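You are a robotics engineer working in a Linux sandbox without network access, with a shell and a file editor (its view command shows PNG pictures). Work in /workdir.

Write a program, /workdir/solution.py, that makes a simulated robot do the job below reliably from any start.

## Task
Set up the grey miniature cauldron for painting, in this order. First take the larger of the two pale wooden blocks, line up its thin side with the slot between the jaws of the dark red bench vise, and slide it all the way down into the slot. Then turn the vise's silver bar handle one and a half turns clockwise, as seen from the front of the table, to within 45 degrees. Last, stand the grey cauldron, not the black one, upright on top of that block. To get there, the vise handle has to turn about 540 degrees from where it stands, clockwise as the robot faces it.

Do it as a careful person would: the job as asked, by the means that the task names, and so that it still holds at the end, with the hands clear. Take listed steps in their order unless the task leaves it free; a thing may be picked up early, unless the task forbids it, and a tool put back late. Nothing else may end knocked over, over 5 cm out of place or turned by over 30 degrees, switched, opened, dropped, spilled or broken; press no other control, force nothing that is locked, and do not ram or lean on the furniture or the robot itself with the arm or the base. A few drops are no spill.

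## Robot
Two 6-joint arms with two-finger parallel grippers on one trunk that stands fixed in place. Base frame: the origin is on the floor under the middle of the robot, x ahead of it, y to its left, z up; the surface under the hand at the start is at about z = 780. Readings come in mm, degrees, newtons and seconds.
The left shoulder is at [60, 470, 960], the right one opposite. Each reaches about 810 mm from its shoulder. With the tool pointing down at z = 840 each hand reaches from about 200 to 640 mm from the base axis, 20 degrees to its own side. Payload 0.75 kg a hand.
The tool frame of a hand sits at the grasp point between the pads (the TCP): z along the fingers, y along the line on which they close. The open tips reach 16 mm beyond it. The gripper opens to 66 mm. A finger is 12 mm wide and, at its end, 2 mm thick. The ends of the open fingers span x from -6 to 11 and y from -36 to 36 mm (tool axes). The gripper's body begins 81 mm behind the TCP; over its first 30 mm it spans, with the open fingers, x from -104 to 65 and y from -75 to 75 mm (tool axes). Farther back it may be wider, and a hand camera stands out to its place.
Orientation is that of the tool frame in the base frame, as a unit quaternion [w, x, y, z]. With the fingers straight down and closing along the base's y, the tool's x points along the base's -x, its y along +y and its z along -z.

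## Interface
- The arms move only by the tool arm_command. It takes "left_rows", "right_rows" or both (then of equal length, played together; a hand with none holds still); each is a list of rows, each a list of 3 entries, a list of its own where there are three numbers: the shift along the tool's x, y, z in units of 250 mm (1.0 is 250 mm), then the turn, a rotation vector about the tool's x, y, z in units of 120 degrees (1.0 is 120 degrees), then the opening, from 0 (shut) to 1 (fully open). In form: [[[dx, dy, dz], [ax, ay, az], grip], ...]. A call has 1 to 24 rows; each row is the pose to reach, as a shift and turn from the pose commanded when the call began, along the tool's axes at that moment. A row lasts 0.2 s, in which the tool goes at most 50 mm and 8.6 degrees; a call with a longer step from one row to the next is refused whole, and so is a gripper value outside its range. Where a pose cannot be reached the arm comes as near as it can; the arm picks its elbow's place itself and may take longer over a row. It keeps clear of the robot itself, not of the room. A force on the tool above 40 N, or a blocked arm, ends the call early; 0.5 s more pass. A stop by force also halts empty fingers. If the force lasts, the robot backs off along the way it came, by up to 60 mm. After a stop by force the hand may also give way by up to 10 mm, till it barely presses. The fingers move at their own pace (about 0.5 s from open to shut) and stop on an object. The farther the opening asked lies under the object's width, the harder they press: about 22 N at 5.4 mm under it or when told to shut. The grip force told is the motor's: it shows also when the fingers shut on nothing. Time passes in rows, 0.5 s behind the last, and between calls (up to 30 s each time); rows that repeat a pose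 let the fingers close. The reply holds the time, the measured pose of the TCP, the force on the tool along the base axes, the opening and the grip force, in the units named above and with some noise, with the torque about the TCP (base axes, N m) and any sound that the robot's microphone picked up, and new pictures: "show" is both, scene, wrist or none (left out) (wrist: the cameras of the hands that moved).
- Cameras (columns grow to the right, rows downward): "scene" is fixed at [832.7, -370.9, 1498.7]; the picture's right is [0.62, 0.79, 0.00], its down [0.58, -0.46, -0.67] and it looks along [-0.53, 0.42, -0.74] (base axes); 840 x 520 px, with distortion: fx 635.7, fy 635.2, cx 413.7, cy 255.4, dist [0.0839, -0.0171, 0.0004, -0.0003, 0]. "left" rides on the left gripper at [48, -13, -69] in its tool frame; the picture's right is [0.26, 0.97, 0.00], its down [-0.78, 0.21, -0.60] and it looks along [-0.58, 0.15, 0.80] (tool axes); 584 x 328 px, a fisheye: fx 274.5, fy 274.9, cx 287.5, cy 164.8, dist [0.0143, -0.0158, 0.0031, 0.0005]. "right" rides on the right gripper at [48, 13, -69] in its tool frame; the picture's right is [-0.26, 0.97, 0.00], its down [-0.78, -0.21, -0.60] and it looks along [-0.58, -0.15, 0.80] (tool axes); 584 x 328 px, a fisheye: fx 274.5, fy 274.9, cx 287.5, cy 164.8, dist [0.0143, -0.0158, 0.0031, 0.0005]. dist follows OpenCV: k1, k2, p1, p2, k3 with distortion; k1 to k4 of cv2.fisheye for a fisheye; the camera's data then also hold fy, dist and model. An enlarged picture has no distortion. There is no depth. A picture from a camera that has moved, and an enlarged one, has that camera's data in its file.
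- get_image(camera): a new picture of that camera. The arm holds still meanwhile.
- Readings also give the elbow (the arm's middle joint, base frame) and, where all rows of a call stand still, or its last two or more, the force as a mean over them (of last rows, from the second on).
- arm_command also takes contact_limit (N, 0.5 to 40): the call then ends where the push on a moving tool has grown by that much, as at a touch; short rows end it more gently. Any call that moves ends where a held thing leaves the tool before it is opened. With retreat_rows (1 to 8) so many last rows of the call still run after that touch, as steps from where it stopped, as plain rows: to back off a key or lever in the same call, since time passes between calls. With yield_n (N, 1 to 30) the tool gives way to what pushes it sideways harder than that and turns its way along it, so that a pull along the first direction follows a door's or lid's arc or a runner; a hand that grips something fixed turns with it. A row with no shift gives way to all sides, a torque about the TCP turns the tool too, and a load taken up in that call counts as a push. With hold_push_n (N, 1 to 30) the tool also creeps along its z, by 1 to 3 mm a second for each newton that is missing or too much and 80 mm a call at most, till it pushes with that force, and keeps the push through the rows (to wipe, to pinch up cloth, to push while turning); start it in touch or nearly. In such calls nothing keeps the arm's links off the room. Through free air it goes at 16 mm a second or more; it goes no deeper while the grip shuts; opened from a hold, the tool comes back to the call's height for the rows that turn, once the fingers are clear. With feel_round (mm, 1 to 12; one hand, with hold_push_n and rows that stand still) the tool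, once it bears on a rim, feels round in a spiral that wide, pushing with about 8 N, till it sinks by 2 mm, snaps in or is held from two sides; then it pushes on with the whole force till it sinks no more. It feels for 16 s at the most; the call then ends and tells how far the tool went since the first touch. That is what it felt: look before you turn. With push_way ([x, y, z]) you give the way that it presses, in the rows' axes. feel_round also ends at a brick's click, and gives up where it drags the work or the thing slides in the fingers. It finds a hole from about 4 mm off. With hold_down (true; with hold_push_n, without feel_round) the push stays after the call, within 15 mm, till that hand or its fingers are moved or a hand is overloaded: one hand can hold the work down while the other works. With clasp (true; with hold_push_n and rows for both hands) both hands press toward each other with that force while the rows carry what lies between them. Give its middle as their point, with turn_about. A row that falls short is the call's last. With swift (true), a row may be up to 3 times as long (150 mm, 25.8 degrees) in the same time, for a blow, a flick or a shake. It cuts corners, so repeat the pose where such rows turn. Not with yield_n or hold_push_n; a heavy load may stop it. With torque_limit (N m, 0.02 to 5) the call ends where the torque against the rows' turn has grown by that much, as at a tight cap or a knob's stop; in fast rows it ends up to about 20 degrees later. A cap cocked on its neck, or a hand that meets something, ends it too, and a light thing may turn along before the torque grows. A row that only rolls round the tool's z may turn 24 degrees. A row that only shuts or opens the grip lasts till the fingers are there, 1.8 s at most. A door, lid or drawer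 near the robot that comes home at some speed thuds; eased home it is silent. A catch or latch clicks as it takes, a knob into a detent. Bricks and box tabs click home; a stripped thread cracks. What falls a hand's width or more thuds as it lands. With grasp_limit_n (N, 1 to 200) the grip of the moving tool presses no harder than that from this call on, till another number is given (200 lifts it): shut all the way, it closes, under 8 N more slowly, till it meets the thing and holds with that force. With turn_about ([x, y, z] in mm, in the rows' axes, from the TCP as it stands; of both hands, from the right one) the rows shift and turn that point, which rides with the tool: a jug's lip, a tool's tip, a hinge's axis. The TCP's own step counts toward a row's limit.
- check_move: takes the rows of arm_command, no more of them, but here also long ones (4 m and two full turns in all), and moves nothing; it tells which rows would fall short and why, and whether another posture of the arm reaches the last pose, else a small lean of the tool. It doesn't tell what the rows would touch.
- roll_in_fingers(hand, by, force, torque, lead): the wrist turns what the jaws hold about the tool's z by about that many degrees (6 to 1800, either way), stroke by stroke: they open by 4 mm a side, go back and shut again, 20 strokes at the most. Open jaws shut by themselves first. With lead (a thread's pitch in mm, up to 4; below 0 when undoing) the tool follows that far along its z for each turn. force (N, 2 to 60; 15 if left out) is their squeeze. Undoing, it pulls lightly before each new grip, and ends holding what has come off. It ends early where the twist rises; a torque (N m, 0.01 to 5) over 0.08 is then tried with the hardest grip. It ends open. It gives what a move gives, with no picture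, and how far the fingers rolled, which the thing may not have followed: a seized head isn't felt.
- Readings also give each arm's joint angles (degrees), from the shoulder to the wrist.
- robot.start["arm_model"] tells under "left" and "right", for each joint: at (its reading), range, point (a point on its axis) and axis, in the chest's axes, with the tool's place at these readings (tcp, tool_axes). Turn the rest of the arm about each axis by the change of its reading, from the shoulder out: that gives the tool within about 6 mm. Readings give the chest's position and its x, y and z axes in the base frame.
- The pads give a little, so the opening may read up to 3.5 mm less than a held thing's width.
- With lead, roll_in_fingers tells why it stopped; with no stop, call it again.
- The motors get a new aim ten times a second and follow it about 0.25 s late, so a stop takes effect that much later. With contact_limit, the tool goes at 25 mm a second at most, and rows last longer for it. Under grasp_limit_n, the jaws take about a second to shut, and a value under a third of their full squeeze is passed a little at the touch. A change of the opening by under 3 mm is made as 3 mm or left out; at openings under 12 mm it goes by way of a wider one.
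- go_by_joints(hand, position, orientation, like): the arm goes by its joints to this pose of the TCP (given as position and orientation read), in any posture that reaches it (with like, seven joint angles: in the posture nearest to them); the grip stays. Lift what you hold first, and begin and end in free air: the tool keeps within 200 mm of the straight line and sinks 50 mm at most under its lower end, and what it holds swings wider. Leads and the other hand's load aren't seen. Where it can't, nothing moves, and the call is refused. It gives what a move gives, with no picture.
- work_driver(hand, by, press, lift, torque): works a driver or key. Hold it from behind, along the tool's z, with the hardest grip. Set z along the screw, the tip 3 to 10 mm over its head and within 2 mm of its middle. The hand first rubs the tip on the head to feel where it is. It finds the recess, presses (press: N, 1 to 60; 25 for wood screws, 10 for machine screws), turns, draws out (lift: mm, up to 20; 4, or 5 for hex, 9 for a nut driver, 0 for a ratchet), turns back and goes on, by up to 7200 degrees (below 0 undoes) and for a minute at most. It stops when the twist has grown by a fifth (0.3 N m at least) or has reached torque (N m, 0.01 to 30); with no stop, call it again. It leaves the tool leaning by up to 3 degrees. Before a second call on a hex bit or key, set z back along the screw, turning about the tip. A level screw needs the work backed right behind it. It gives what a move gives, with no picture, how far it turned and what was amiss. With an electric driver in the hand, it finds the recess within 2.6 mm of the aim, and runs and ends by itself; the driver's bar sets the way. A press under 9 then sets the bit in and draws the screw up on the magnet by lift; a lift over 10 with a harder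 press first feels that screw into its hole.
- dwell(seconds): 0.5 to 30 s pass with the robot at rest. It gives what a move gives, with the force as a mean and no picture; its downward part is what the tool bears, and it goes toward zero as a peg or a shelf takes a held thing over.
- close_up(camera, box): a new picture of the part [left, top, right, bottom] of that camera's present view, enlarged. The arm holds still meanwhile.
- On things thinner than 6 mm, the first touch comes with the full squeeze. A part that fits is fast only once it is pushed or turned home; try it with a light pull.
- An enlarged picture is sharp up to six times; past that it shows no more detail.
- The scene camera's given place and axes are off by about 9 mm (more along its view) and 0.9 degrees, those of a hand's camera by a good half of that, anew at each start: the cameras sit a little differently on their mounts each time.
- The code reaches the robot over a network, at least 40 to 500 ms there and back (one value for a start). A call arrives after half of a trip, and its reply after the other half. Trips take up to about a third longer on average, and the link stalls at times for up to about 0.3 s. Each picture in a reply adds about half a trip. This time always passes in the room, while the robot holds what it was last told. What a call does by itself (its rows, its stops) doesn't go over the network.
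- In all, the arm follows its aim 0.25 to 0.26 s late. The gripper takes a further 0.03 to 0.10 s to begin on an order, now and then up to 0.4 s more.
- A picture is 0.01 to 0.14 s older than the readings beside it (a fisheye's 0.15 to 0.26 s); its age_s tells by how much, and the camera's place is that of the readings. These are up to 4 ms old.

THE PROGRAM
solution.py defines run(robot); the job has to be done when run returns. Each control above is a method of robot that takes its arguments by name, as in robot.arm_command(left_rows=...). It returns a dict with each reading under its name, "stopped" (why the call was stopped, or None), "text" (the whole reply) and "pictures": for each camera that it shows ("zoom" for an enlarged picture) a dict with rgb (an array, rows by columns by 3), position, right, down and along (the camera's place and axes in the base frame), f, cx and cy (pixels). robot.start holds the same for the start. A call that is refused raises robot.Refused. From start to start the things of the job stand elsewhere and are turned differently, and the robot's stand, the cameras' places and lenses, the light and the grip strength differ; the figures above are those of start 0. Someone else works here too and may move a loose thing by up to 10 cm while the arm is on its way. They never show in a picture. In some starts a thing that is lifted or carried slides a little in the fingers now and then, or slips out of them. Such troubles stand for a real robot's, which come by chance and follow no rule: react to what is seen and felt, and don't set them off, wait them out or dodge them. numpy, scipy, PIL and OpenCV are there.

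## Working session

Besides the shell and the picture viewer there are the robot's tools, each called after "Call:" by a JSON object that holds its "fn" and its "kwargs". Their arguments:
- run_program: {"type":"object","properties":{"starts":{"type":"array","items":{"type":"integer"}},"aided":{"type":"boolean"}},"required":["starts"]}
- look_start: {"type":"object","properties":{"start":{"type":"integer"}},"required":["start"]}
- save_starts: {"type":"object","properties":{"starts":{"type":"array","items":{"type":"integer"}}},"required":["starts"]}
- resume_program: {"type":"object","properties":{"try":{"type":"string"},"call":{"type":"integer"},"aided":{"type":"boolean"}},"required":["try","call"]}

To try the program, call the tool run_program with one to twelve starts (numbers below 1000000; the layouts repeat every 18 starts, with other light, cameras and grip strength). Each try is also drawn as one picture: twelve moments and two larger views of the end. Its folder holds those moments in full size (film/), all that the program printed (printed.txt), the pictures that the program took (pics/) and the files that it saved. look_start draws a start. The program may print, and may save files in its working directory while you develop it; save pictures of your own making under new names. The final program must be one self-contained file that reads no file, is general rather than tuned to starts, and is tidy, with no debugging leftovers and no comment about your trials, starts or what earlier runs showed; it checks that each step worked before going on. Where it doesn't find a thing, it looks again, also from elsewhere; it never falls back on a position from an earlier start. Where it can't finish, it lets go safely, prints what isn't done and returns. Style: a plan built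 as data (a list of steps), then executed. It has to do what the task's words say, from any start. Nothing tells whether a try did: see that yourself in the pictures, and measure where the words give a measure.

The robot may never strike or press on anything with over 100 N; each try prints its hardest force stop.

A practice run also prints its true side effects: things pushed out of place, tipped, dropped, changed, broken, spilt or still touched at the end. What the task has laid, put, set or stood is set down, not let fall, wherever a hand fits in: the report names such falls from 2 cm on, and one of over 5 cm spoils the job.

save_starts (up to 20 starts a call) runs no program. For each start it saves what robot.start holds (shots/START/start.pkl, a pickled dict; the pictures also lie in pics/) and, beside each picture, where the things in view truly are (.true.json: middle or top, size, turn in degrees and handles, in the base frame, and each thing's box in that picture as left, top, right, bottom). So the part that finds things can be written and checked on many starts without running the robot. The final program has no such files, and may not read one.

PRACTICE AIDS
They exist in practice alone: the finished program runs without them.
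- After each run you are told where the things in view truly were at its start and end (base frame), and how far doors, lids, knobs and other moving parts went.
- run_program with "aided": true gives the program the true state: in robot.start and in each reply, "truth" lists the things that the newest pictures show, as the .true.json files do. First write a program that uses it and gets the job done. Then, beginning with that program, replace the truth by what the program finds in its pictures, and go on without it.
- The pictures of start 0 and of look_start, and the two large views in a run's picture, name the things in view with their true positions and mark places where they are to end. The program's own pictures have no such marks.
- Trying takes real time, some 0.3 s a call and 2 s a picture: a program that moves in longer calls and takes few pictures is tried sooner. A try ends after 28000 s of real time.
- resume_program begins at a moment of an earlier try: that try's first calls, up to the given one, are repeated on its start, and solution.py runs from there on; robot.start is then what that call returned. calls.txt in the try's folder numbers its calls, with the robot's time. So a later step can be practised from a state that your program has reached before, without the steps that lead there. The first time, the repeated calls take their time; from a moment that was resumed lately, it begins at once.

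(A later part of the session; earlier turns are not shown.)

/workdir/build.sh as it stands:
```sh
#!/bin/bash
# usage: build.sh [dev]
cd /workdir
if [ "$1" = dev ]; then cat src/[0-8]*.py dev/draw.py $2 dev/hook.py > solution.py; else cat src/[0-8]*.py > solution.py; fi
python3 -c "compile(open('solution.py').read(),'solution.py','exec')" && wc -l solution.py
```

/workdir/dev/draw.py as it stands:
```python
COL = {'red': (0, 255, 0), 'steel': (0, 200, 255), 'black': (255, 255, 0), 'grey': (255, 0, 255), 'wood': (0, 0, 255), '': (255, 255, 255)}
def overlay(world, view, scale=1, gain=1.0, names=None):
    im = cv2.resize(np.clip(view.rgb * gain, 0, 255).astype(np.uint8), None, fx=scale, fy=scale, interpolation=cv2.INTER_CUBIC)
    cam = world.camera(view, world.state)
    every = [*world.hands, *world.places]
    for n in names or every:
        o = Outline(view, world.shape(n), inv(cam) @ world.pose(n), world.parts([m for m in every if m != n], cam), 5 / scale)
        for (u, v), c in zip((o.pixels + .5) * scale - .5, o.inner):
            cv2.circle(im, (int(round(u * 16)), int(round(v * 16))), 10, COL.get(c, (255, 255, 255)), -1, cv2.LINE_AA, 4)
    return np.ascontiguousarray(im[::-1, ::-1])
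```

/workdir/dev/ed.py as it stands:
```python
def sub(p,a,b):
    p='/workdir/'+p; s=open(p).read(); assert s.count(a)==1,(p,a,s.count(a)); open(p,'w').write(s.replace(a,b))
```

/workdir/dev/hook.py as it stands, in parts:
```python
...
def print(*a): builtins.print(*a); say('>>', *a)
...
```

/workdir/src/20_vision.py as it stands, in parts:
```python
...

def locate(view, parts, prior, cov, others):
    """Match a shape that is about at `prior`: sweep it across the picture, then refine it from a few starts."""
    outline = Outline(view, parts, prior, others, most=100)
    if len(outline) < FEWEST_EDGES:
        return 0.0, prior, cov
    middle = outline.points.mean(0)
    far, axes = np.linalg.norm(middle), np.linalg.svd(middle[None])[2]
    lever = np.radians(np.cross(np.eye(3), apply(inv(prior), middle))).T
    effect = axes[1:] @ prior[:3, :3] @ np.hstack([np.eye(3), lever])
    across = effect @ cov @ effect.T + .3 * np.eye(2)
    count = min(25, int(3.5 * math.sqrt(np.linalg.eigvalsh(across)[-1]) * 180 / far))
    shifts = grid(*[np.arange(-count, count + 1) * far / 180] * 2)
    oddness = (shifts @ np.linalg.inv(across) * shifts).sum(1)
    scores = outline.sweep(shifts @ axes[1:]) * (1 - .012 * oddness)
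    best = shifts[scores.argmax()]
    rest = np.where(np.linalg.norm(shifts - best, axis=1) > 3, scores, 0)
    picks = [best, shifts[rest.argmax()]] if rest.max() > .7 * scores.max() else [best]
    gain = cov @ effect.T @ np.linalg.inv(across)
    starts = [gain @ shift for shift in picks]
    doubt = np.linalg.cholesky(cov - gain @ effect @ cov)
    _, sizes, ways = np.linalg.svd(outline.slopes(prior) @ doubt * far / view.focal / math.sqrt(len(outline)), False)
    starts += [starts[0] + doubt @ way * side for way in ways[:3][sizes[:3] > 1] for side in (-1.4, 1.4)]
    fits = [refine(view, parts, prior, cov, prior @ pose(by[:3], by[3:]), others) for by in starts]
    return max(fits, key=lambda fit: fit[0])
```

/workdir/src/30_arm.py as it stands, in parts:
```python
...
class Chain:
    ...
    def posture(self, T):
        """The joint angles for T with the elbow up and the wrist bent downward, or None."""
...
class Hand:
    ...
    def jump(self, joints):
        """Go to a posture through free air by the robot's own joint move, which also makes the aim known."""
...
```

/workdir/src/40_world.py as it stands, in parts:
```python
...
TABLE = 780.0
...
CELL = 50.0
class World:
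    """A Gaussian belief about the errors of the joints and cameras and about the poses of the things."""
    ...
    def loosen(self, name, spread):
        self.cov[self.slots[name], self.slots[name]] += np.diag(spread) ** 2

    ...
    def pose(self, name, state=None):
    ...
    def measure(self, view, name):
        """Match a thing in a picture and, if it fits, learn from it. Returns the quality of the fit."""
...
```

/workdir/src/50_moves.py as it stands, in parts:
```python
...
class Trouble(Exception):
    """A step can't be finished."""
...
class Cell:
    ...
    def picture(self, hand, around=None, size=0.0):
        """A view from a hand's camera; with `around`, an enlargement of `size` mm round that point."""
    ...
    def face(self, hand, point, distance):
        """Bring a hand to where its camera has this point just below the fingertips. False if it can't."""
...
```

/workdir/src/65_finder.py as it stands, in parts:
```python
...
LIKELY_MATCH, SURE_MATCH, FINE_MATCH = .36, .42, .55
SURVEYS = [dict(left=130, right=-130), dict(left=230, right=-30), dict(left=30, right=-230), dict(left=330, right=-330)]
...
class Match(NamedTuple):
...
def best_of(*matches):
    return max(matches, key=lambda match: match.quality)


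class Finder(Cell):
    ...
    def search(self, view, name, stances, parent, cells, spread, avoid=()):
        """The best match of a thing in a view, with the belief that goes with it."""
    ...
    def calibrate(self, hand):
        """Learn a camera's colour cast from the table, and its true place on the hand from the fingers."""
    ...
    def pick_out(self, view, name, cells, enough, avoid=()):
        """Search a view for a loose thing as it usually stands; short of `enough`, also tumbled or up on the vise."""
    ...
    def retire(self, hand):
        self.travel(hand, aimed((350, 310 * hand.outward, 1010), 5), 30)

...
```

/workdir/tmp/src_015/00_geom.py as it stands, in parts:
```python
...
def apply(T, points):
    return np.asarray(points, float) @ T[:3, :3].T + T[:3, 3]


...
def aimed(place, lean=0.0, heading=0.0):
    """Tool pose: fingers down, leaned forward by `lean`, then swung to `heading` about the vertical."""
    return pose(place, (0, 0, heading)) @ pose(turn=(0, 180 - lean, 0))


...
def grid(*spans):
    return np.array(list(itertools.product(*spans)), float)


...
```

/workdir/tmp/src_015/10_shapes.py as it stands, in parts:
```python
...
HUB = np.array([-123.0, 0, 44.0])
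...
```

```bash
cd /workdir && cat src/50_moves.py src/60_loads.py src/65_finder.py
```

```text
# ---------------------------------------------------------------- looking and moving

EMPTY_GAP = 22.0
LOOSE_HEIGHT = 62.0


class Trouble(Exception):
    """A step can't be finished."""


def apart(A, B):
    """How far two poses of the hand are apart sideways, a degree of turn counting as a millimetre."""
    return np.linalg.norm(A[:2, 3] - B[:2, 3]) + np.linalg.norm(change(A, B)[3:])


def skin(parts):
    """Points spread over the surfaces of these parts."""
    return np.vstack([part.points if len(part.points) > 12 else
                      np.vstack([np.linspace(a, b, 7) for a, b in itertools.combinations(part.points, 2)])
                      for part in parts])


def nearest(points, parts, limit):
    for part in parts:
        near = points[np.linalg.norm(points - part.middle, axis=1) < part.radius + max(limit, 0)]
        if len(near):
            limit = min(limit, part.distance(near).min())
    return limit


class Cell:
    """The robot at its table: pictures that update the belief, and moves that rely on it."""

    def __init__(self, robot):
        self.robot = robot
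        self.hands = {side: Hand(robot, side) for side in ('left', 'right')}
        self.lenses = {side: View(robot.start['pictures'][side], side, hand.read) for side, hand in self.hands.items()}
        self.balances = {side: 1.0 for side in self.hands}
        self.world = World(self.hands)

    def picture(self, hand, around=None, size=0.0):
        """A view from a hand's camera; with `around`, an enlargement of `size` mm round that point."""
        lens = self.lenses[hand.side]
        if around is None:
            picture = self.robot.get_image(camera=hand.side)['pictures'][hand.side]
        else:
            point = apply(inv(self.world.camera(lens, self.world.state)), around)
            limits = np.array(lens.rgb.shape[1::-1])
            half = min(lens.focal * size / np.linalg.norm(point), limits.min() - 2) / 2
            middle = np.clip(lens.pixels(point), half + 1, limits - half - 1)
            reply = self.robot.close_up(camera=hand.side, box=[int(v) for v in np.r_[middle - half, middle + half]])
            picture = reply['pictures']['zoom']
        hand.crept(picture['position'] - (hand.read @ lens.mount)[:3, 3])
        self.world.drift()
        return View(picture, hand.side, hand.read, self.balances[hand.side])

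    def sees(self, view, name):
        """Measure a thing in a view. True if it is about where it was expected."""
        return self.world.measure(view, name) >= GOOD_MATCH[name]

    def look(self, hand, *names):
        """Measure these things in a new picture. True if the last one is about where it was expected."""
        view = self.picture(hand)
        return [self.sees(view, name) for name in names][-1]

    def clearance(self, hand, poses, gap=None, without=(), over=itertools.repeat(0)):
        """The least distance from the hand and what it holds to the known things and to heights `over` the table."""
        world = self.world
        held = [name for name in world.held_by(hand.side) if name not in without]
        own = gripper(hand.gap if gap is None else gap) + world.parts(held, world.pose(hand.side))
        things = world.parts([n for n in [*self.hands, *world.places] if n not in (hand.side, *held, *without)])
        points, corners = skin(own), np.vstack([part.points for part in things])
        table = world.pose('vise')[2, 3] if 'vise' in world.places else TABLE
        least = 30.0
        for T, height in zip(poses, over):
            placed = apply(T, points)
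            least = nearest(placed, things, min(least, placed[:, 2].min() - table - height))
            least = nearest(apply(inv(T), corners), own, least)
        return least

    def postures(self, hand, stops, step):
        """True joint angles on straight lines through the stops, or by the joints where a line won't do."""
        chain = hand.chain
        path = [hand.joints + self.world.state[self.world.slots[hand.side]]]
        for stop in stops:
            begin = chain.tool(path[-1])
            by = change(begin, stop)
            count = int(max(np.linalg.norm(by[:3]) / step, np.linalg.norm(by[3:]) / 6)) + 1
            leg = [path[-1]]
            for k in range(count):
                joints = chain.solve(blend(begin, stop, (k + 1) / count), leg[-1])
                if not chain.allows(joints) or joints[4] < 6 or np.abs(joints - leg[-1]).max() > 18:
                    end = chain.posture(stop)
                    if end is None:
                        return None
                    leg = list(np.linspace(leg[0], end, max(count, int(np.abs(end - leg[0]).max() / 6)) + 2))
                    break
                leg.append(joints)
            path += leg[1:]
        return path[1:]

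    def move(self, hand, stops, step=8.0, free=True):
        """Go through the stops at `step` mm a row. Returns False if the arm can't or was stopped."""
        path = self.postures(hand, stops, step)
        done = path is not None and hand.follow(np.array(path) - self.world.state[self.world.slots[hand.side]], free)
        if self.has_dropped(hand):
            raise Trouble('the load has slipped out of the fingers')
        return done

    def has_dropped(self, hand):
        lost = self.world.held_by(hand.side) if hand.gap < EMPTY_GAP else []
        for name in lost:
            self.world.hand_over(name, 'vise', (10,) * 6)
        return bool(lost)

    def is_at(self, hand, goal, within):
        off = change(self.world.pose(hand.side), goal)
        return np.linalg.norm(off[:3]) <= within and np.linalg.norm(off[3:]) <= max(1.5, within / 3)

    def settle(self, hand, goal, within):
        for _ in range(2):
            if not self.is_at(hand, goal, within):
                self.move(hand, [goal])

    def route(self, hand, goal):
        """Stops that lead to the goal clear of everything known and, between its ends, over any loose thing."""
        here = self.world.pose(hand.side)
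        wanted = min(14, self.clearance(hand, [here]) - 1.5, self.clearance(hand, [goal]) - 1.5)
        low = min(here[2, 3], goal[2, 3])
        best = -np.inf, None
        for height in [None] + [low + extra for extra in (20, 45, 70, 100, 140, 190)]:
            stops = [goal] if height is None else [raised(T, max(0, height - T[2, 3])) for T in (here, goal)] + [goal]
            path = self.postures(hand, stops, 12)
            if path is not None:
                poses = [hand.chain.tool(joints) for joints in path]
                over = [min(LOOSE_HEIGHT, apart(T, here), apart(T, goal)) for T in poses]
                room = self.clearance(hand, poses, over=over)
                if room >= wanted:
                    return stops
                best = max(best, (room, stops), key=lambda option: option[0])
        if best[0] < min(2, wanted):
            raise Trouble('there is no clear way for the arm')
        return best[1]

    def travel(self, hand, goal, within=3.0):
        if self.is_at(hand, goal, within) and abs(hand.opening - hand.asked) < .01:
            return
        for _ in range(3):
            if self.move(hand, self.route(hand, goal), 25):
                return self.settle(hand, goal, within)
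            self.back_off(hand)
        raise Trouble('the arm keeps being stopped on its way')

    def back_off(self, hand, by=45.0):
        """Draw the hand back along its fingers, or lift it if that leaves more room."""
        here = self.world.pose(hand.side)
        ways = [here @ pose(-by * Z), raised(here, by)]
        ways = [T for T in ways if self.postures(hand, [T], 12) is not None]
        if ways:
            room = [min(5, self.clearance(hand, [blend(here, T, .3), T])) for T in ways]
            self.move(hand, [ways[np.argmax(room)]], 10, free=False)

    def cost(self, hand, poses, gap, without=()):
        """How awkward or tight these poses are; infinite if one is out of reach or the first is blocked."""
        postures = [hand.chain.posture(T) for T in poses]
        if any(joints is None for joints in postures):
            return np.inf
        room = self.clearance(hand, poses[:1], gap, without)
        return np.inf if room < 0 else max(map(hand.chain.strain, postures)) + (max(0, 8 - room) / 3) ** 2

    def face(self, hand, point, distance):
        """Bring a hand to where its camera has this point just below the fingertips. False if it can't."""
        camera = self.lenses[hand.side].mount[:3, 3]
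        sight = camera + distance * unit(np.array([15, 0, 10]) - camera)
        poses = [aimed(point, lean) @ pose(-sight) for lean in (10, 25, 40)]
        costs = [self.cost(hand, [T], Hand.WIDEST) + k / 2 for k, T in enumerate(poses)]
        if np.isfinite(min(costs)):
            hand.opening = 1.0
            self.travel(hand, poses[np.argmin(costs)], 15)
        return np.isfinite(min(costs))



# ---------------------------------------------------------------- how the things lie, are held and are set down

def with_tip_at(place, lean, heading=0.0, tip=FINGERTIP):
    return aimed(place, lean, heading) @ pose(-np.asarray(tip))


def resting(parts, tilt, yaw):
    """A shape lying on the plane z = 0, tilted about its y and then turned about the vertical."""
    T = pose(turn=Z * yaw) @ pose(turn=Y * tilt)
    return raised(T, -min(part.points[:, 2].min() - part.rounding for part in moved(parts, T)))


class Load(NamedTuple):
    stances: list   # its usual poses on a level face
    tumbles: list   # its poses after a fall
    grasps: list    # tool poses in its frame, the best first
    gaps: tuple     # the least and the most opening of a good hold
    goals: list     # its poses in the frame of its seat
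    heights: tuple  # over the goal, where it is looked at on the way down
    slack: tuple    # how far it may be off the goal along x and y


BLOCK_TURNS = [pose(turn=X * a) @ pose(turn=Z * b) for a in (0, 90, 180, 270) for b in (0, 180)]
LOADS = {
    'block': Load([resting(BLOCK, tilt, yaw) for tilt, span in ((0, 180), (90, 90)) for yaw in range(0, span, 15)],
                  [resting(BLOCK, tilt, yaw) for tilt in (25, 65) for yaw in range(0, 360, 20)],
                  [S @ with_tip_at((5, 0, 10), lean) for lean in (45, 50, 40, 55, 60) for S in BLOCK_TURNS],
                  (35, 43), [raised(S, 20) for S in BLOCK_TURNS], (52, 39, 24, 5), (4, 8)),
    'cauldron': Load([resting(POT, 0, 0)],
                     [resting(POT, tilt, yaw) for tilt in (20, 38, 65, 98) for yaw in range(0, 360, 24)],
                     [with_tip_at(Z * RIM_HEIGHT, lean, heading + half, (2.7, 0, 8.5))
                      for lean in (45, 35, 25, 60, 75) for heading in range(40, 141, 20) for half in (0, 180)],
                     (43, 58), [pose((-(-1) ** k * FOOT_RADIUS / 4, 0, POT_HALF), Z * 60 * k) for k in range(6)],
                     (26, 13), (1.2, 6))}

# Rows of the bar's angle, clockwise from upright, and of the y and z, from the hub, of the fingers that push it.
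STROKE = np.array([(-80, 49, 22), (-48, 36, 24), (-30, 28, 29), (0, 10, 31), (30, -6, 30), (60, -18, 22),
                   (90, -25, 9), (120, -26, -6), (145, -24, -18)], float)
TURN, TURN_SLACK = 540.0, 16.0


def pushing(angle, way):
    """The shut fingers, in the frame of the jaw, that have pushed the bar to this angle; way -1 mirrors it."""
    y, z = (np.interp(angle, STROKE[:, 0], column) for column in STROKE.T[1:])
    return with_tip_at(HUB + (0, way * y, z), 36, 0, FINGERTIP - 9 * Z)


# ---------------------------------------------------------------- finding the things

LIKELY_MATCH, SURE_MATCH, FINE_MATCH = .36, .42, .55
SURVEYS = [dict(left=130, right=-130), dict(left=230, right=-30), dict(left=30, right=-230), dict(left=330, right=-330)]
SPOTS = [(-220, -20), (-220, 110), (-220, -150), (-90, 110), (-90, -110), (0, 0), (40, 130), (40, -130), (-220, 250),
         (-220, -280), (-60, 250), (-60, -250)]


class Match(NamedTuple):
    quality: float = 0.0
    world: World = None


def best_of(*matches):
    return max(matches, key=lambda match: match.quality)


class Finder(Cell):
    """The worker is the hand on the vise's side; the watcher looks at the slot from the other side."""

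    def __init__(self, robot):
        super().__init__(robot)
        self.worker = self.watcher = None

    def search(self, view, name, stances, parent, cells, spread, avoid=()):
        """The best match of a thing in a view, with the belief that goes with it."""
        best = Match()
        for T in self.world.candidates(view, SHAPES[name] + (JAW if name == 'vise' else []), stances, parent, cells, 6):
            trial = self.world.copy()
            trial.put(name, T, parent, spread)
            if trial.exposed(view, name) > .55 and all(np.linalg.norm(T[:3, 3] - place) > 15 for place in avoid):
                best = best_of(best, Match(trial.measure(view, name), trial))
        return best

    def calibrate(self, hand):
        """Learn a camera's colour cast from the table, and its true place on the hand from the fingers."""
        self.balances[hand.side] *= white_balance(self.picture(hand), hand.read)
        view, best = self.picture(hand), Match()
        for depth in (0, -9, 9):
            trial = self.world.copy()
            trial.state[trial.slots[hand.side + ' camera']][:3] += view.mount[:3, 2] * depth
            best = best_of(best, Match(round(trial.measure(view, hand.side), 1), trial))
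        if best.quality >= GOOD_MATCH[hand.side]:
            self.world = best.world
        return view

    def find_vise(self):
        stances = [pose((0, 0, TABLE), (0, 0, yaw)) for yaw in range(-56, 60, 7)]
        cells = grid(np.arange(450, 801, CELL), np.arange(-400, 401, CELL), (0,))
        for survey in SURVEYS:
            for hand in sorted(self.hands.values(), key=lambda h: h.outward * (h.read[1, 3] - survey[h.side])):
                hand.jump(hand.chain.posture(aimed((350, survey[hand.side], 1000), 5)))
            views = [self.calibrate(hand) for hand in self.hands.values()]
            found = best_of(*[self.search(view, 'vise', stances, 'base', cells, (25, 25, 14, .3, .3, 12))
                              for view in views])
            if found.quality >= LIKELY_MATCH:
                self.world = found.world
                side = self.world.pose('vise')[1, 3]
                self.worker, self.watcher = sorted(self.hands.values(), key=lambda h: -h.outward * side)
                self.retire(self.watcher)
                self.face(self.worker, apply(self.world.pose('vise'), HUB), 260)
                self.world.loosen('vise', (6, 6, 6, 0, 0, 2))
                if self.world.measure(self.picture(self.worker), 'vise') >= SURE_MATCH:
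                    return
        raise Trouble('the vise is not to be seen')

    def pick_out(self, view, name, cells, enough, avoid=()):
        """Search a view for a loose thing as it usually stands; short of `enough`, also tumbled or up on the vise."""
        load = LOADS[name]
        found = self.search(view, name, load.stances, 'vise', cells, (12, 12, 1, .5, .5, 10), avoid)
        if found.quality >= enough:
            return found
        perches = [cell + Z * z for cell in cells if np.linalg.norm(cell) < 70 for z in (SLOT_FLOOR, JAW_TOP + 4)]
        fallen = self.search(view, name, load.stances + load.tumbles, 'vise', [*cells, *perches],
                             (12, 12, 5, 10, 10, 10), avoid)
        return fallen if fallen.quality > found.quality + .04 else found

    def find(self, name):
        """Look for a loose thing, first where it was seen last, and make sure of it from close by."""
        self.retire(self.watcher)
        spots, rejected, span = SPOTS, [], np.arange(-125, 126, CELL)
        if name in self.world.places:
            last = self.world.within(name, 'vise')[:2, 3]
            spots = sorted([last, *SPOTS], key=lambda spot: np.linalg.norm(spot - last))
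        for x, y in spots:
            faced = self.face(self.worker, apply(self.world.pose('vise'), (x, y, 20)), 260)
            self.world.places.pop(name, None)
            if faced:
                view = self.picture(self.worker)
                self.sees(view, 'vise')
                found = self.pick_out(view, name, grid(span + x, span + y, (0,)), SURE_MATCH, rejected)
                if found.quality >= LIKELY_MATCH:
                    self.world = found.world
                    rejected.append(self.world.within(name, 'vise')[:3, 3])
                    if self.inspect(name):
                        return True
        self.world.places.pop(name, None)
        return False

    def knows(self, name):
        return name in self.world.places

    def inspect(self, name):
        """Check a find in an enlarged picture from close by, and settle how it lies."""
        self.face(self.worker, self.world.pose(name)[:3, 3], 215)
        self.look(self.worker, 'vise')
        view = self.picture(self.worker, self.world.pose(name)[:3, 3], 110)
        trial = self.world.copy()
        trial.loosen(name, (3, 3, 0, 0, 0, 3))
        found = Match(trial.measure(view, name), trial)
        if found.quality < FINE_MATCH:
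            cell = self.world.within(name, 'vise')[:3, 3] * (1, 1, 0)
            del self.world.places[name]
            other = self.pick_out(view, name, [cell], FINE_MATCH)
            found = other if other.quality > found.quality + .04 else found
        self.world = found.world
        if name == 'cauldron' and found.quality >= LIKELY_MATCH:
            self.world.spin(view, name, POT_MARKS, Z, range(0, 360, 4))
            return self.world.measure(view, name) >= SURE_MATCH and self.is_grey(view)
        return found.quality >= LIKELY_MATCH

    def is_grey(self, view):
        """Whether the cauldron's rim is too light, against what lies around it, to be black."""
        T = inv(self.world.camera(view, self.world.state)) @ self.world.pose('cauldron')
        rim, ground = (np.median(view.colours(view.pixels(apply(T, ring))[None]))
                       for ring in (RIM, RIM * (1.8, 1.8, 0)))
        return rim > .42 * ground

    def retire(self, hand):
        self.travel(hand, aimed((350, 310 * hand.outward, 1010), 5), 30)

    def watch(self):
        side = self.watcher.outward
        self.travel(self.watcher, self.world.pose('vise') @ aimed((-75, side * 150, 135), 40, -side * 65), 20)

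    def side_view(self):
        """The watcher's picture of the slot and of what is in and over it."""
        view = self.picture(self.watcher, apply(self.world.pose('vise'), (-10, 0, 80)), 170)
        self.sees(view, 'vise')
        return view
```

```bash
cd /workdir && cat src/70_job.py; cat dev/hook.py; cat dev/v2.py dev/v3.py dev/log.sh; diff tmp/src_015/20_vision.py src/20_vision.py
```

```text
# ---------------------------------------------------------------- the job

class Job(Finder):
    def __init__(self, robot):
        super().__init__(robot)
        self.turned, self.bar = 0.0, None
        self.origins, self.placed = {}, set()

    def goals(self, name):
        """The poses in which a thing may end: the block on the slot's floor, the cauldron on the block."""
        seat = raised(self.world.pose('vise'), SLOT_FLOOR)
        if name == 'cauldron':
            block = min((self.world.pose('block') @ S for S in BLOCK_TURNS),
                        key=lambda T: np.linalg.norm(change(seat, T)[3:]))
            seat = pose(apply(block, Z * BLOCK_HALF[2]), Z * yaw_of(block))
        return [seat @ goal for goal in LOADS[name].goals]

    def nearest_goal(self, name):
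        return min(self.goals(name), key=lambda goal: np.linalg.norm(change(goal, self.world.pose(name))[3:]))

    def miss(self, name):
        """A thing's shift and turn from the goal that it is turned most like, in the vise's axes."""
        T, goal = self.world.pose(name), self.nearest_goal(name)
        return (np.array([T[:3, 3] - goal[:3, 3], turn_of(T @ inv(goal))]) @ self.world.pose('vise')[:3, :3]).ravel()

    def best_goal(self, name, grasp, joints):
        """The cost of the best goal for a thing held by this grasp, coming from this posture, and that goal."""
        load, hand, options = LOADS[name], self.worker, []
        for goal in self.goals(name):
            cost = self.cost(hand, [goal @ grasp, raised(goal, load.heights[0]) @ grasp], np.mean(load.gaps), (name,))
            if np.isfinite(cost):
                cost += np.abs(hand.chain.posture(goal @ grasp) - joints).max() / 40
            options.append((cost, goal))
        return min(options, key=lambda option: option[0])

    def best_grasp(self, name):
        hand, grasps, best = self.worker, LOADS[name].grasps, (np.inf, None)
        for rank, grasp in enumerate(grasps):
            T, cost = self.world.pose(name) @ grasp, 2 * rank / len(grasps)
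            cost += self.cost(hand, [T, T @ pose(-45 * Z)], Hand.WIDEST) if T[2, 2] < 0 else np.inf
            if cost < best[0]:
                cost += self.best_goal(name, grasp, hand.chain.posture(T))[0]
                best = min(best, (cost, grasp), key=lambda option: option[0])
        if best[1] is None:
            raise Trouble('there is no room to take hold of the %s' % name)
        return best[1]

    def take(self, name):
        hand, world, grasp = self.worker, self.world, self.best_grasp(name)
        hand.opening = 1.0
        self.travel(hand, world.pose(name) @ grasp @ pose(-45 * Z))
        for back, step in ((14, 8), (0, 4)):
            world.loosen(name, (3, 3, 0, 0, 0, 3))
            if not self.look(hand, 'vise', name):
                raise Trouble('the %s is no longer where it was' % name)
            if not self.move(hand, [world.pose(name) @ grasp @ pose(-back * Z)], step):
                raise Trouble('the fingers have met something')
        self.settle(hand, world.pose(name) @ grasp, 1.5)
        hand.open_to(0)
        least, most = LOADS[name].gaps
        if not least <= hand.gap <= most:
            raise Trouble('the fingers have not got a good hold of the %s' % name)
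        self.origins[name] = world.within(name, 'vise')
        world.hand_over(name, hand.side, (3, 2, 3, 3, 5, 3))
        self.move(hand, [raised(world.pose(hand.side), 20)])
        self.check_hold(name)

    def check_hold(self, name):
        """Measure the held thing in the fingers, in which it may have slid."""
        view = self.picture(self.worker)
        for slide in (1, 3):
            self.world.loosen(name, slide * np.array([2, .5, 2, 1, 4, 1]))
            if self.sees(view, name):
                return self.sees(view, 'vise')
        raise Trouble('the %s is not to be seen in the fingers' % name)

    def examine(self, name, first=False):
        """Measure the held thing and its seat with both cameras."""
        self.check_hold(name)
        view = self.side_view()
        if name == 'cauldron':
            if not self.sees(view, 'block') and first:
                self.placed.clear()
                raise Trouble('the block is not to be seen in the slot')
            if first:
                self.sees(view, name)
                self.world.spin(view, name, POT_MARKS, Z, grid((0, 180), range(-15, 16, 3)).sum(1))
        self.sees(view, name)

    def tool_for(self, name, goal):
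        return goal @ self.world.within(self.worker.side, name)

    def ease(self, name, height):
        """Inch the held thing to the middle of its seat and down to this height over it."""
        hand, world = self.worker, self.world
        lever = np.radians(np.cross(Z, world.pose(name)[:3, 3] - hand.chain.points[0])) @ world.pose('vise')[:3, 0]
        spare = self.miss(name)[2] - height + 8
        for _ in range(14):
            off = self.miss(name)
            if abs(off[0]) > .6 * LOADS[name].slack[0]:
                hand.inch(swing=np.clip(-off[0] / lever, -.25, .25))
            elif off[2] > height and spare > 0:
                sink = min(off[2] - height + 1.5, 4)
                spare -= sink
                hand.inch(sink=sink)
            else:
                return

    def lower(self, name):
        """Bring the held thing down in stages, looking after each. False if it strays or doesn't get there."""
        load = LOADS[name]
        for height in load.heights[1:]:
            self.move(self.worker, [self.tool_for(name, raised(self.nearest_goal(name), height))], 4)
            self.examine(name)
            if self.miss(name)[2] > height + 7:
                return False
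        for height in (5, 1, 1, 1, 1):
            self.ease(name, height)
            self.examine(name)
            off = self.miss(name)
            if off[2] > height + 4 or abs(off[1]) > load.slack[1] or np.abs(off[3:]).max() > 5:
                return False
            if off[2] < 1.5 and abs(off[0]) <= load.slack[0]:
                return True
        return False

    def lay(self, name):
        hand, top = self.worker, LOADS[name].heights[0]
        self.watch()
        for attempt in range(4):
            cost, goal = self.best_goal(name, self.world.within(hand.side, name), hand.joints)
            if not np.isfinite(cost):
                break
            if attempt:
                self.move(hand, [raised(self.world.pose(hand.side), top - self.miss(name)[2])], free=False)
            self.travel(hand, self.tool_for(name, raised(goal, top)), 5)
            self.examine(name, first=True)
            if self.lower(name):
                return self.release(name)
        raise Trouble('the %s does not get to its place' % name)

    def release(self, name):
        self.world.hand_over(name, 'vise', (1, 1, 1, 1, 1, 2))
        self.worker.open_to(self.worker.gap + 14)
        self.back_off(self.worker, 50)

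    def set_down(self, name, place):
        """Put the held thing at this pose in the vise's frame."""
        place = self.world.pose('vise') @ place
        self.travel(self.worker, self.tool_for(name, raised(place, 20)))
        self.move(self.worker, [self.tool_for(name, raised(place, -2))], 4, free=False)
        self.release(name)

    def fetch(self, name):
        if not self.find(name):
            raise Trouble('the %s is not to be seen' % name)
        if not self.is_placed(name):
            self.take(name)
            self.lay(name)

    def is_placed(self, name):
        """Whether the two cameras, with the hand out of the way, have found the thing at its goal."""
        if name not in self.placed and self.knows(name) and np.linalg.norm(self.miss(name)[:3]) < 25:
            self.face(self.worker, self.world.pose(name)[:3, 3], 215)
            self.watch()
            self.world.loosen(name, (2, 2, 1.5, 4, 4, 3))
            self.look(self.worker, 'vise')
            views = self.side_view(), self.picture(self.worker, self.world.pose(name)[:3, 3], 110)
            quality = max(self.world.measure(view, name) for view in views)
            if quality >= SURE_MATCH and np.all(np.abs(self.miss(name)[:5]) < (7, 13, 3, 6, 6)):
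                self.placed.add(name)
        return name in self.placed

    def read_bar(self, pushed=0.0):
        """Read the bar from in front and count on how far it has turned. False if it isn't to be seen."""
        if self.worker is None:
            return False
        hand, world = self.worker, self.world
        hand.opening = 1.0
        self.travel(hand, world.pose('vise') @ aimed((-170, 0, 80), 42), 8)
        view = self.picture(hand)
        world.put('handle', pose(HUB), 'jaw', (.7, .2, .2, 1, .2, .2))
        if not self.sees(view, 'vise'):
            return False
        world.spin(view, 'handle', HANDLE, X, range(0, 180, 3))
        if not self.sees(view, 'handle'):
            return False
        before, self.bar = self.bar, turn_of(world.within('handle', 'jaw'))[0] + 90
        if before is not None:
            self.turned += pushed / 2 + wrap(self.bar - before - pushed / 2, 180)
        world.places['jaw'] = 'vise', pose(X * JAW_TRAVEL * self.turned)
        return True

    def stroke(self):
        """Push one end of the bar round with the shut fingers, and read how far it has gone."""
        hand, world = self.worker, self.world
        way = math.copysign(1, TURN - self.turned)
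        begin = wrap(way * self.bar - 42, 180) + 42
        push = min(STROKE[-1, 0] - begin, 125, abs(TURN - self.turned))
        arc = [world.pose('jaw') @ pushing(a, way) for a in np.linspace(begin - 32, begin + push, int(push / 12) + 4)]
        hand.opening = 0.0
        self.travel(hand, arc[0] @ pose(-35 * Z), 3)
        done = self.move(hand, arc + arc[-1:] * 2, 7, free=False)
        self.move(hand, [world.pose(hand.side) @ pose(-35 * Z)], 10, free=False)
        world.put('handle', pose(HUB, X * (way * (begin + push) - 90)), 'jaw', np.zeros(6))
        if not self.read_bar(way * push):
            raise Trouble('the handle is not to be seen')
        if not done:
            raise Trouble('the hand has been stopped at the handle')

    def make_room(self):
        """If the cauldron is in the way of the strokes, stand it where the block has been taken from."""
        arc = [self.world.pose('jaw') @ pushing(angle, 1) for angle in STROKE[:, 0]]
        if self.find('cauldron') and self.clearance(self.worker, arc, 0.0, ('vise', 'jaw', 'handle', 'block')) < 4:
            self.take('cauldron')
            heading = yaw_of(self.origins['cauldron'])
            self.set_down('cauldron', pose((*self.origins['block'][:2, 3], POT_HALF), Z * heading))

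    def turn_handle(self):
        self.make_room()
        for _ in range(14):
            if not self.is_turned():
                self.stroke()

    def is_turned(self):
        return abs(self.turned - TURN) <= TURN_SLACK

    def clear_hands(self):
        for hand in (self.worker, self.watcher):
            self.retire(hand)

    def hands_are_clear(self):
        return all(np.linalg.norm(self.world.within(side, 'vise')[:3, 3]) > 300 for side in self.hands)

    def let_go(self):
        """Set down whatever is held, where it was taken from, and draw the open hand back."""
        hand = self.worker
        if hand is None:
            return
        hand.note(self.robot.dwell(seconds=1))
        self.has_dropped(hand)
        for name in self.world.held_by(hand.side):
            return self.set_down(name, self.origins[name])
        hand.open_to(Hand.WIDEST)
        self.back_off(hand)


# ---------------------------------------------------------------- the plan

class Step(NamedTuple):
    words: str
    do: Callable
    is_done: Callable
    things: tuple = ()


PLAN = [Step('find the vise and its handle', Job.find_vise, Job.read_bar),
        Step('find the grey cauldron', Job.find, Job.knows, ('cauldron',)),
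        Step('slide the block down into the slot', Job.fetch, Job.is_placed, ('block',)),
        Step('turn the handle one and a half turns clockwise', Job.turn_handle, Job.is_turned),
        Step('stand the grey cauldron on the block', Job.fetch, Job.is_placed, ('cauldron',)),
        Step('take the hands clear', Job.clear_hands, Job.hands_are_clear)]
MOST_SETBACKS = 8


def run(robot):
    """Work through the plan. After a setback, let go and check the steps again from the top."""
    job, left = Job(robot), PLAN
    for setbacks in range(MOST_SETBACKS + 1):
        try:
            if setbacks:
                job.let_go()
            if setbacks == MOST_SETBACKS:
                break
            for index, step in enumerate(PLAN):
                left = PLAN[index:]
                if not step.is_done(job, *step.things):
                    step.do(job, *step.things)
                    if not step.is_done(job, *step.things):
                        raise Trouble('the check after it has failed')
            print('Done. The handle has turned %.0f degrees.' % job.turned)
            return
        except (Trouble, robot.Refused) as trouble:
            print('Setback in "%s": %s.' % (left[0].words, trouble))
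    print('Not done: %s.' % '; '.join(step.words for step in left))


# ================================================================ development hooks
import pickle, time
np.set_printoptions(linewidth=200, suppress=True, precision=1)
DEV = dict(n=0, truth={}, job=None, clock=0, last=None, log=[], calls=0)
TRUE = {'block': 'wooden block', 'cauldron': 'miniature cauldron', 'handle': 'vise handle', 'jaw': 'vise jaw'}
import builtins
DBG = open('debug.txt', 'w')
def say(*a): builtins.print(*a, file=DBG, flush=True)
def print(*a): builtins.print(*a); say('>>', *a)
class Spy:
    def __init__(s, robot):
        s._r = robot; s.start = robot.start; s.Refused = robot.Refused; s.old = []
        if 'REPLAY' in globals():
            s.start, log = pickle.load(open('/workdir/runs/%s/log.pkl' % REPLAY[0], 'rb')); s.old = log[:REPLAY[1]]
        DEV['start'] = s.start; s.take(s.start)
    def take(s, r):
        if 'truth' in r and r['truth']:
            DEV['truth'] = {t['name']: t for t in r['truth']}
            for n in ('block', 'cauldron'):
                t = DEV['truth'].get(TRUE[n]); job = DEV['job']
                if t:
                    old = DEV.get('at' + n); DEV['at' + n] = c = np.array(t['centre'])
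                    if old is not None and np.linalg.norm(old - c) > 4 and not (job and job.world.places.get(n, ' ')[0] in job.hands):
                        say('   ## TRUE', n, 'moved', old, '->', c, 'yaw', t['yaw'] + 90, 'tilt', t['tilt'], 'call', DEV['calls'])
        if 'clock' in r: DEV['clock'] = r['clock']
    def __getattr__(s, k):
        f = getattr(s._r, k)
        def g(**kw):
            if s.old: name, kw, r = s.old.pop(0); assert name == k, (name, k, DEV['calls'])
            else: r = f(**kw)
            DEV['calls'] += 1; s.take(r)
            DEV['log'].append((k, kw, r))
            lines = [l for l in r['text'].split('\n') if l.strip() and 'joints allow' not in l and 'stops so far' not in l and not l.startswith(('left_', 'right_', 'clock', 'chest', 'truth'))]
            if k not in ('get_image', 'close_up') and (r['stopped'] or lines): say('   !!', DEV['calls'], k, r['stopped'], ' | '.join(lines)[:400])
            return r
        return g
def flush():
    if DEV['last']:
        view, n, notes = DEV['last']; DEV['last'] = None
        im = overlay(DEV['job'].world, view, 1, 1.15)
        cv2.putText(im, '%d %s' % (n, ' '.join(notes))[:70], (4, 14), 0, .45, (0, 255, 255), 1, cv2.LINE_AA)
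        cv2.imwrite('v%03d.jpg' % n, im[..., ::-1])
def hook(cls, name):
    def deco(f):
        old = getattr(cls, name)
        setattr(cls, name, lambda s, *a, **k: f(old, s, *a, **k))
    return deco
@hook(Cell, '__init__')
def _(old, s, *a):
    DEV['job'] = s; old(s, *a)
@hook(Cell, 'picture')
def _(old, s, *a, **k):
    flush(); v = old(s, *a, **k); DEV['n'] += 1; DEV['last'] = (v, DEV['n'], [])
    say('  pic', DEV['n'], v.carrier, 'call', DEV['calls'], 't', DEV['clock']); return v
@hook(World, 'measure')
def _(old, s, view, name, *a):
    before = inv(s.camera(view, s.state)) @ s.pose(name); t = time.time()
    q = old(s, view, name, *a)
    by = change(before, inv(s.camera(view, s.state)) @ s.pose(name))
    text = '     %-8s %s by %s' % (name, 'None' if q is None else '%.2f' % q, by)
    if name == 'vise': text += ' at %s %.1f' % (s.pose(name)[:3, 3], yaw_of(s.pose(name)))
    elif name in TRUE and 'vise' in s.places:
        T = s.within(name, 'vise'); text += ' at %s %s' % (T[:3, 3], turn_of(T))
        tr, vs = DEV['truth'].get(TRUE[name]), DEV['truth'].get('vise jaws')
        if vs: DEV['vise'] = np.array(vs['top']) - [0, 0, 30]
        if tr and 'vise' in DEV:
            text += ' true %s' % (tr['now'] if 'now' in tr else '%s yaw %s tilt %s' % (np.array(tr['centre']) - DEV['vise'], tr['yaw'] + 90, tr['tilt']))
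    if s is DEV['job'].world or (q or 0) > .33 and name not in s.hands: say(text + ('' if s is DEV['job'].world else ' trial'))
    if DEV['last'] and q is not None and s is DEV['job'].world: DEV['last'][2].append('%s %.2f' % (name[:5], q))
    return q
@hook(World, 'spin')
def _(old, s, view, name, *a):
    before = s.pose(name); r = old(s, view, name, *a)
    say('     spin', name, change(before, s.pose(name))[3:], r); return r
@hook(Hand, 'follow')
def _(old, s, postures, *a, **k):
    flush(); ok = old(s, postures, *a, **k)
    want, got = s.chain.tool(postures[-1]), s.chain.tool(s.joints)
    r = DEV['log'][-1][2]
    say('  move', s.side[0], len(postures), 'to', want[:3, 3], 'off', got[:3, 3] - want[:3, 3], 'q', s.joints.round(0), 'F', r[s.side + '_ft_force'], 'gap', s.gap, '' if ok else 'STOPPED')
    return ok
@hook(Hand, 'open_to')
def _(old, s, gap, *a, **k):
    flush(); ok = old(s, gap, *a, **k); r = DEV['log'][-1][2]
    say('  grip', s.side[0], gap, '->', s.gap, r[s.side + '_finger_force'], 'F', r[s.side + '_ft_force']); return ok
for _n in ('find_vise', 'find', 'take', 'lay', 'lower', 'release', 'is_placed', 'read_bar', 'stroke', 'let_go', 'inspect', 'set_down'):
    def _f(old, s, *a, _n=_n, **k):
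        say('==', _n, *[x for x in a if isinstance(x, (str, float))], 'call', DEV['calls']); r = old(s, *a, **k)
        say('== end', _n, r, round(s.turned) if _n == 'read_bar' else s.miss(a[0]) if _n in ('lower', 'is_placed') and a[0] in s.world.places and 'block' in s.world.places else ''); return r
    hook(Job, _n)(_f)
@hook(Job, 'ease')
def _(old, s, name, h):
    n = DEV['calls']; a = s.miss(name)[:3]; old(s, name, h); say('  ease', h, a, '->', s.miss(name)[:3], 'in', DEV['calls'] - n, 'F', DEV['log'][-1][2].get(s.worker.side + '_ft_force'))
_run = run
def run(robot):
    t = time.time()
    try: _run(Spy(robot))
    finally:
        flush(); pickle.dump((DEV['start'], DEV['log']), open('log.pkl', 'wb'))
        print('END', DEV['clock'], 'calls', DEV['calls'], 'cpu', round(time.process_time(), 1))
exec(open('dev/s1.py').read().split("RUNS=")[0])
runs=sorted(r.split('/')[1] for r in glob.glob('runs/01[1245]_start*/log.pkl'))
runs=(runs+['010_start%d'%i for i in range(1,13)])[int(sys.argv[1])::2]
out=[]
for r in runs:
    side='left' if int(r.split('start')[1])%18 in (1,2,5,6,8,10,13,15,17) else 'right'
    job,views=replay(r,2 if r[:3]=='010' else 4)
    view=[v for v in views if v.carrier==side][-1]; w=job.world
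    best=Match()
    for depth in (0,-9,9):
        t=w.copy(); t.state[t.slots[side+' camera']][:3]+=view.mount[:3,2]*depth
        best=best_of(best,Match(round(t.measure(view,side),1),t))
    w=job.world=best[1]
    stances = [pose((0, 0, TABLE), (0, 0, yaw)) for yaw in range(-56, 60, 7)]
    cells=grid(np.arange(450,801,CELL),np.arange(-400,401,CELL),(0,))
    t=time.time(); q,w=job.search(view,'vise',stances,'base',cells,(25,25,14,.3,.3,12))
    out.append('%s %.2f z%.0f %.0fs'%(r.replace('_start','/'),q,w.pose('vise')[2,3],time.time()-t))
print(' | '.join(out))
exec(open('dev/s1.py').read().split("RUNS=")[0])
ims=[]
for r in ('015_start22','015_start4'):
    side='right'
    job,views=replay(r,4)
    view=[v for v in views if v.carrier==side][-1]; w=job.world
    for depth in (0,-9,9):
        t=w.copy(); t.state[t.slots[side+' camera']][:3]+=view.mount[:3,2]*depth
        print(round(t.measure(view,side),2),t.state[t.slots[side+' camera']])
    w.measure(view,side)
    stances = [pose((0, 0, TABLE), (0, 0, yaw)) for yaw in range(-56, 60, 7)]
    cells=grid(np.arange(450,801,CELL),np.arange(-400,401,CELL),(0,))
    for T in w.candidates(view,VISE+JAW,stances,'base',cells,6):
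        t=w.copy(); t.put('vise',T,'base',(25,25,14,.3,.3,12)); print(T[:3,3],round(yaw_of(T)),round(t.measure(view,'vise'),2),t.pose('vise')[:3,3],t.state[t.slots[side]])
    q,w=job.search(view,'vise',stances,'base',cells,(25,25,14,.3,.3,12))
    im=overlay(w,view,3,1.2,['vise','jaw']); ims.append(im[200:700,600:1200])
mont(ims,2,'pics/a.png',None,600)
#!/bin/bash
# compact log: log.sh RUN [from] [to]
sed -e 's/  */ /g; s/\[ /[/g; s/ \]/]/g; s/ by \[0\. 0\. 0\. 0\. 0\. 0\.\]//; s/\. / /g; s/\.\]/]/g; s/-0 /0 /g' runs/$1/debug.txt | grep -v 'None stops so far: [0-9]*, the hardest at [0-9]* N$' | sed -n "${2:-1},${3:-1000}p"
92a93,97
>     def slopes(self, T):
>         """By how many pixels each edge moves across itself as the shape at T shifts or turns along its axes."""
>         tried = [apply(T @ pose(d[:3], d[3:]) @ inv(T), self.points) for d in np.eye(6) * .01]
>         return ((self.view.pixels(np.array(tried)) - self.pixels) * self.across).sum(-1).T / .01
> 
139,141c144
<         tried = [apply(T @ pose(d[:3], d[3:]) @ inv(T), outline.points) for d in np.eye(6) * .01]
<         slopes = ((view.pixels(np.array(tried)) - outline.pixels) * outline.across).sum(-1).T / .01
<         by, away = np.zeros(6), change(prior, T)
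---
>         slopes, by, away = outline.slopes(T), np.zeros(6), change(prior, T)
157c160
<     """Match a shape that is about at `prior`: try shifts across and along the line of sight, and refine the best."""
---
>     """Match a shape that is about at `prior`: sweep it across the picture, then refine it from a few starts."""
160c163
<         return None
---
>         return 0.0, prior, cov
164,166c167,168
<     effect = axes @ prior[:3, :3] @ np.hstack([np.eye(3), lever])
<     spread = effect @ cov @ effect.T + .3 * np.eye(3)
<     across, along = spread[1:, 1:], np.linalg.inv(spread)[0, 0] ** -.5
---
>     effect = axes[1:] @ prior[:3, :3] @ np.hstack([np.eye(3), lever])
>     across = effect @ cov @ effect.T + .3 * np.eye(2)
174,176c176,180
<     starts = [cov @ effect[1:].T @ np.linalg.solve(across, shift) for shift in picks]
<     if along > far / 35:
<         starts += [starts[0] + cov @ effect.T @ np.linalg.solve(spread, X * depth) for depth in (-along, along)]
---
>     gain = cov @ effect.T @ np.linalg.inv(across)
>     starts = [gain @ shift for shift in picks]
>     doubt = np.linalg.cholesky(cov - gain @ effect @ cov)
>     _, sizes, ways = np.linalg.svd(outline.slopes(prior) @ doubt * far / view.focal / math.sqrt(len(outline)), False)
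>     starts += [starts[0] + doubt @ way * side for way in ways[:3][sizes[:3] > 1] for side in (-1.4, 1.4)]
```

```bash
cd /workdir && python3 - <<'E'
exec(open('/workdir/dev/ed.py').read())
old=open('tmp/src_015/20_vision.py').read()
new=open('src/20_vision.py').read()
loc=old[old.index('def locate('):].replace("        return None\n","        return 0.0, prior, cov\n")
open('src/20_vision.py','w').write(new[:new.index('def locate(')]+loc)
print(loc)
s=open('src/65_finder.py').read()
a=s.index("    def find_vise(self):"); b=s.index("    def pick_out(")
s=s[:a]+'''    def spot_vise(self, view, cells):
        stances = [pose((0, 0, TABLE + dz), Z * yaw) for yaw in range(-56, 60, 7) for dz in (-15, 15)]
        return self.search(view, 'vise', stances, 'base', cells, (25, 25, 14, .3, .3, 12))

    def find_vise(self):
        """Survey the table with both hands, and make sure of what looks like the vise from close by."""
        cells = grid(np.arange(450, 801, CELL), np.arange(-400, 401, CELL), (0,))
        for survey in SURVEYS:
            self.world = World(self.hands)
            for hand in sorted(self.hands.values(), key=lambda h: h.outward * (h.read[1, 3] - survey[h.side])):
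                hand.jump(hand.chain.posture(aimed((350, survey[hand.side], 1000), 5)))
            views = [self.calibrate(hand) for hand in self.hands.values()]
            blank, found = self.world, best_of(*[self.spot_vise(view, cells) for view in views])
            if found.quality < LIKELY_MATCH:
                continue
            self.world, T = found.world, found.world.pose('vise')
            worker, watcher = sorted(self.hands.values(), key=lambda hand: -hand.outward * T[1, 3])
            self.retire(watcher)
            self.face(worker, apply(T, HUB), 260)
            view = self.picture(worker)
            self.world.loosen('vise', (6, 6, 6, 0, 0, 2))
            found = Match(self.world.measure(view, 'vise'), self.world)
            if found.quality < FINE_MATCH:
                self.world = blank
                found = best_of(found, self.spot_vise(view, [T[:3, 3] * (1, 1, 0)]))
            if found.quality >= SURE_MATCH:
                self.world, self.worker, self.watcher = found.world, worker, watcher
                return
        raise Trouble('the vise is not to be seen')

'''+s[b:]
open('src/65_finder.py','w').write(s)
E
./build.sh dev
```

```text
def locate(view, parts, prior, cov, others):
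    """Match a shape that is about at `prior`: try shifts across and along the line of sight, and refine the best."""
    outline = Outline(view, parts, prior, others, most=100)
    if len(outline) < FEWEST_EDGES:
        return 0.0, prior, cov
    middle = outline.points.mean(0)
    far, axes = np.linalg.norm(middle), np.linalg.svd(middle[None])[2]
    lever = np.radians(np.cross(np.eye(3), apply(inv(prior), middle))).T
    effect = axes @ prior[:3, :3] @ np.hstack([np.eye(3), lever])
    spread = effect @ cov @ effect.T + .3 * np.eye(3)
    across, along = spread[1:, 1:], np.linalg.inv(spread)[0, 0] ** -.5
    count = min(25, int(3.5 * math.sqrt(np.linalg.eigvalsh(across)[-1]) * 180 / far))
    shifts = grid(*[np.arange(-count, count + 1) * far / 180] * 2)
    oddness = (shifts @ np.linalg.inv(across) * shifts).sum(1)
    scores = outline.sweep(shifts @ axes[1:]) * (1 - .012 * oddness)
    best = shifts[scores.argmax()]
    rest = np.where(np.linalg.norm(shifts - best, axis=1) > 3, scores, 0)
    picks = [best, shifts[rest.argmax()]] if rest.max() > .7 * scores.max() else [best]
    starts = [cov @ effect[1:].T @ np.linalg.solve(across, shift) for shift in picks]
    if along > far / 35:
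        starts += [starts[0] + cov @ effect.T @ np.linalg.solve(spread, X * depth) for depth in (-along, along)]
    fits = [refine(view, parts, prior, cov, prior @ pose(by[:3], by[3:]), others) for by in starts]
    return max(fits, key=lambda fit: fit[0])



1481 solution.py
```

```bash
cd /workdir && python3 - <<'E'
exec(open('/workdir/dev/ed.py').read())
sub('src/65_finder.py',"""            self.world = World(self.hands)
            for hand in sorted""","""            for hand in sorted""")
sub('src/65_finder.py',"""            found = Match(self.world.measure(view, 'vise'), self.world)
            if found.quality < FINE_MATCH:
                self.world = blank
                found = best_of(found, self.spot_vise(view, [T[:3, 3] * (1, 1, 0)]))
""","""            found, self.world = Match(self.world.measure(view, 'vise'), self.world), blank
            if found.quality < FINE_MATCH:
                found = best_of(found, self.spot_vise(view, [T[:3, 3] * (1, 1, 0)]))
""")
E
./build.sh dev
```

```text
1479 solution.py
```

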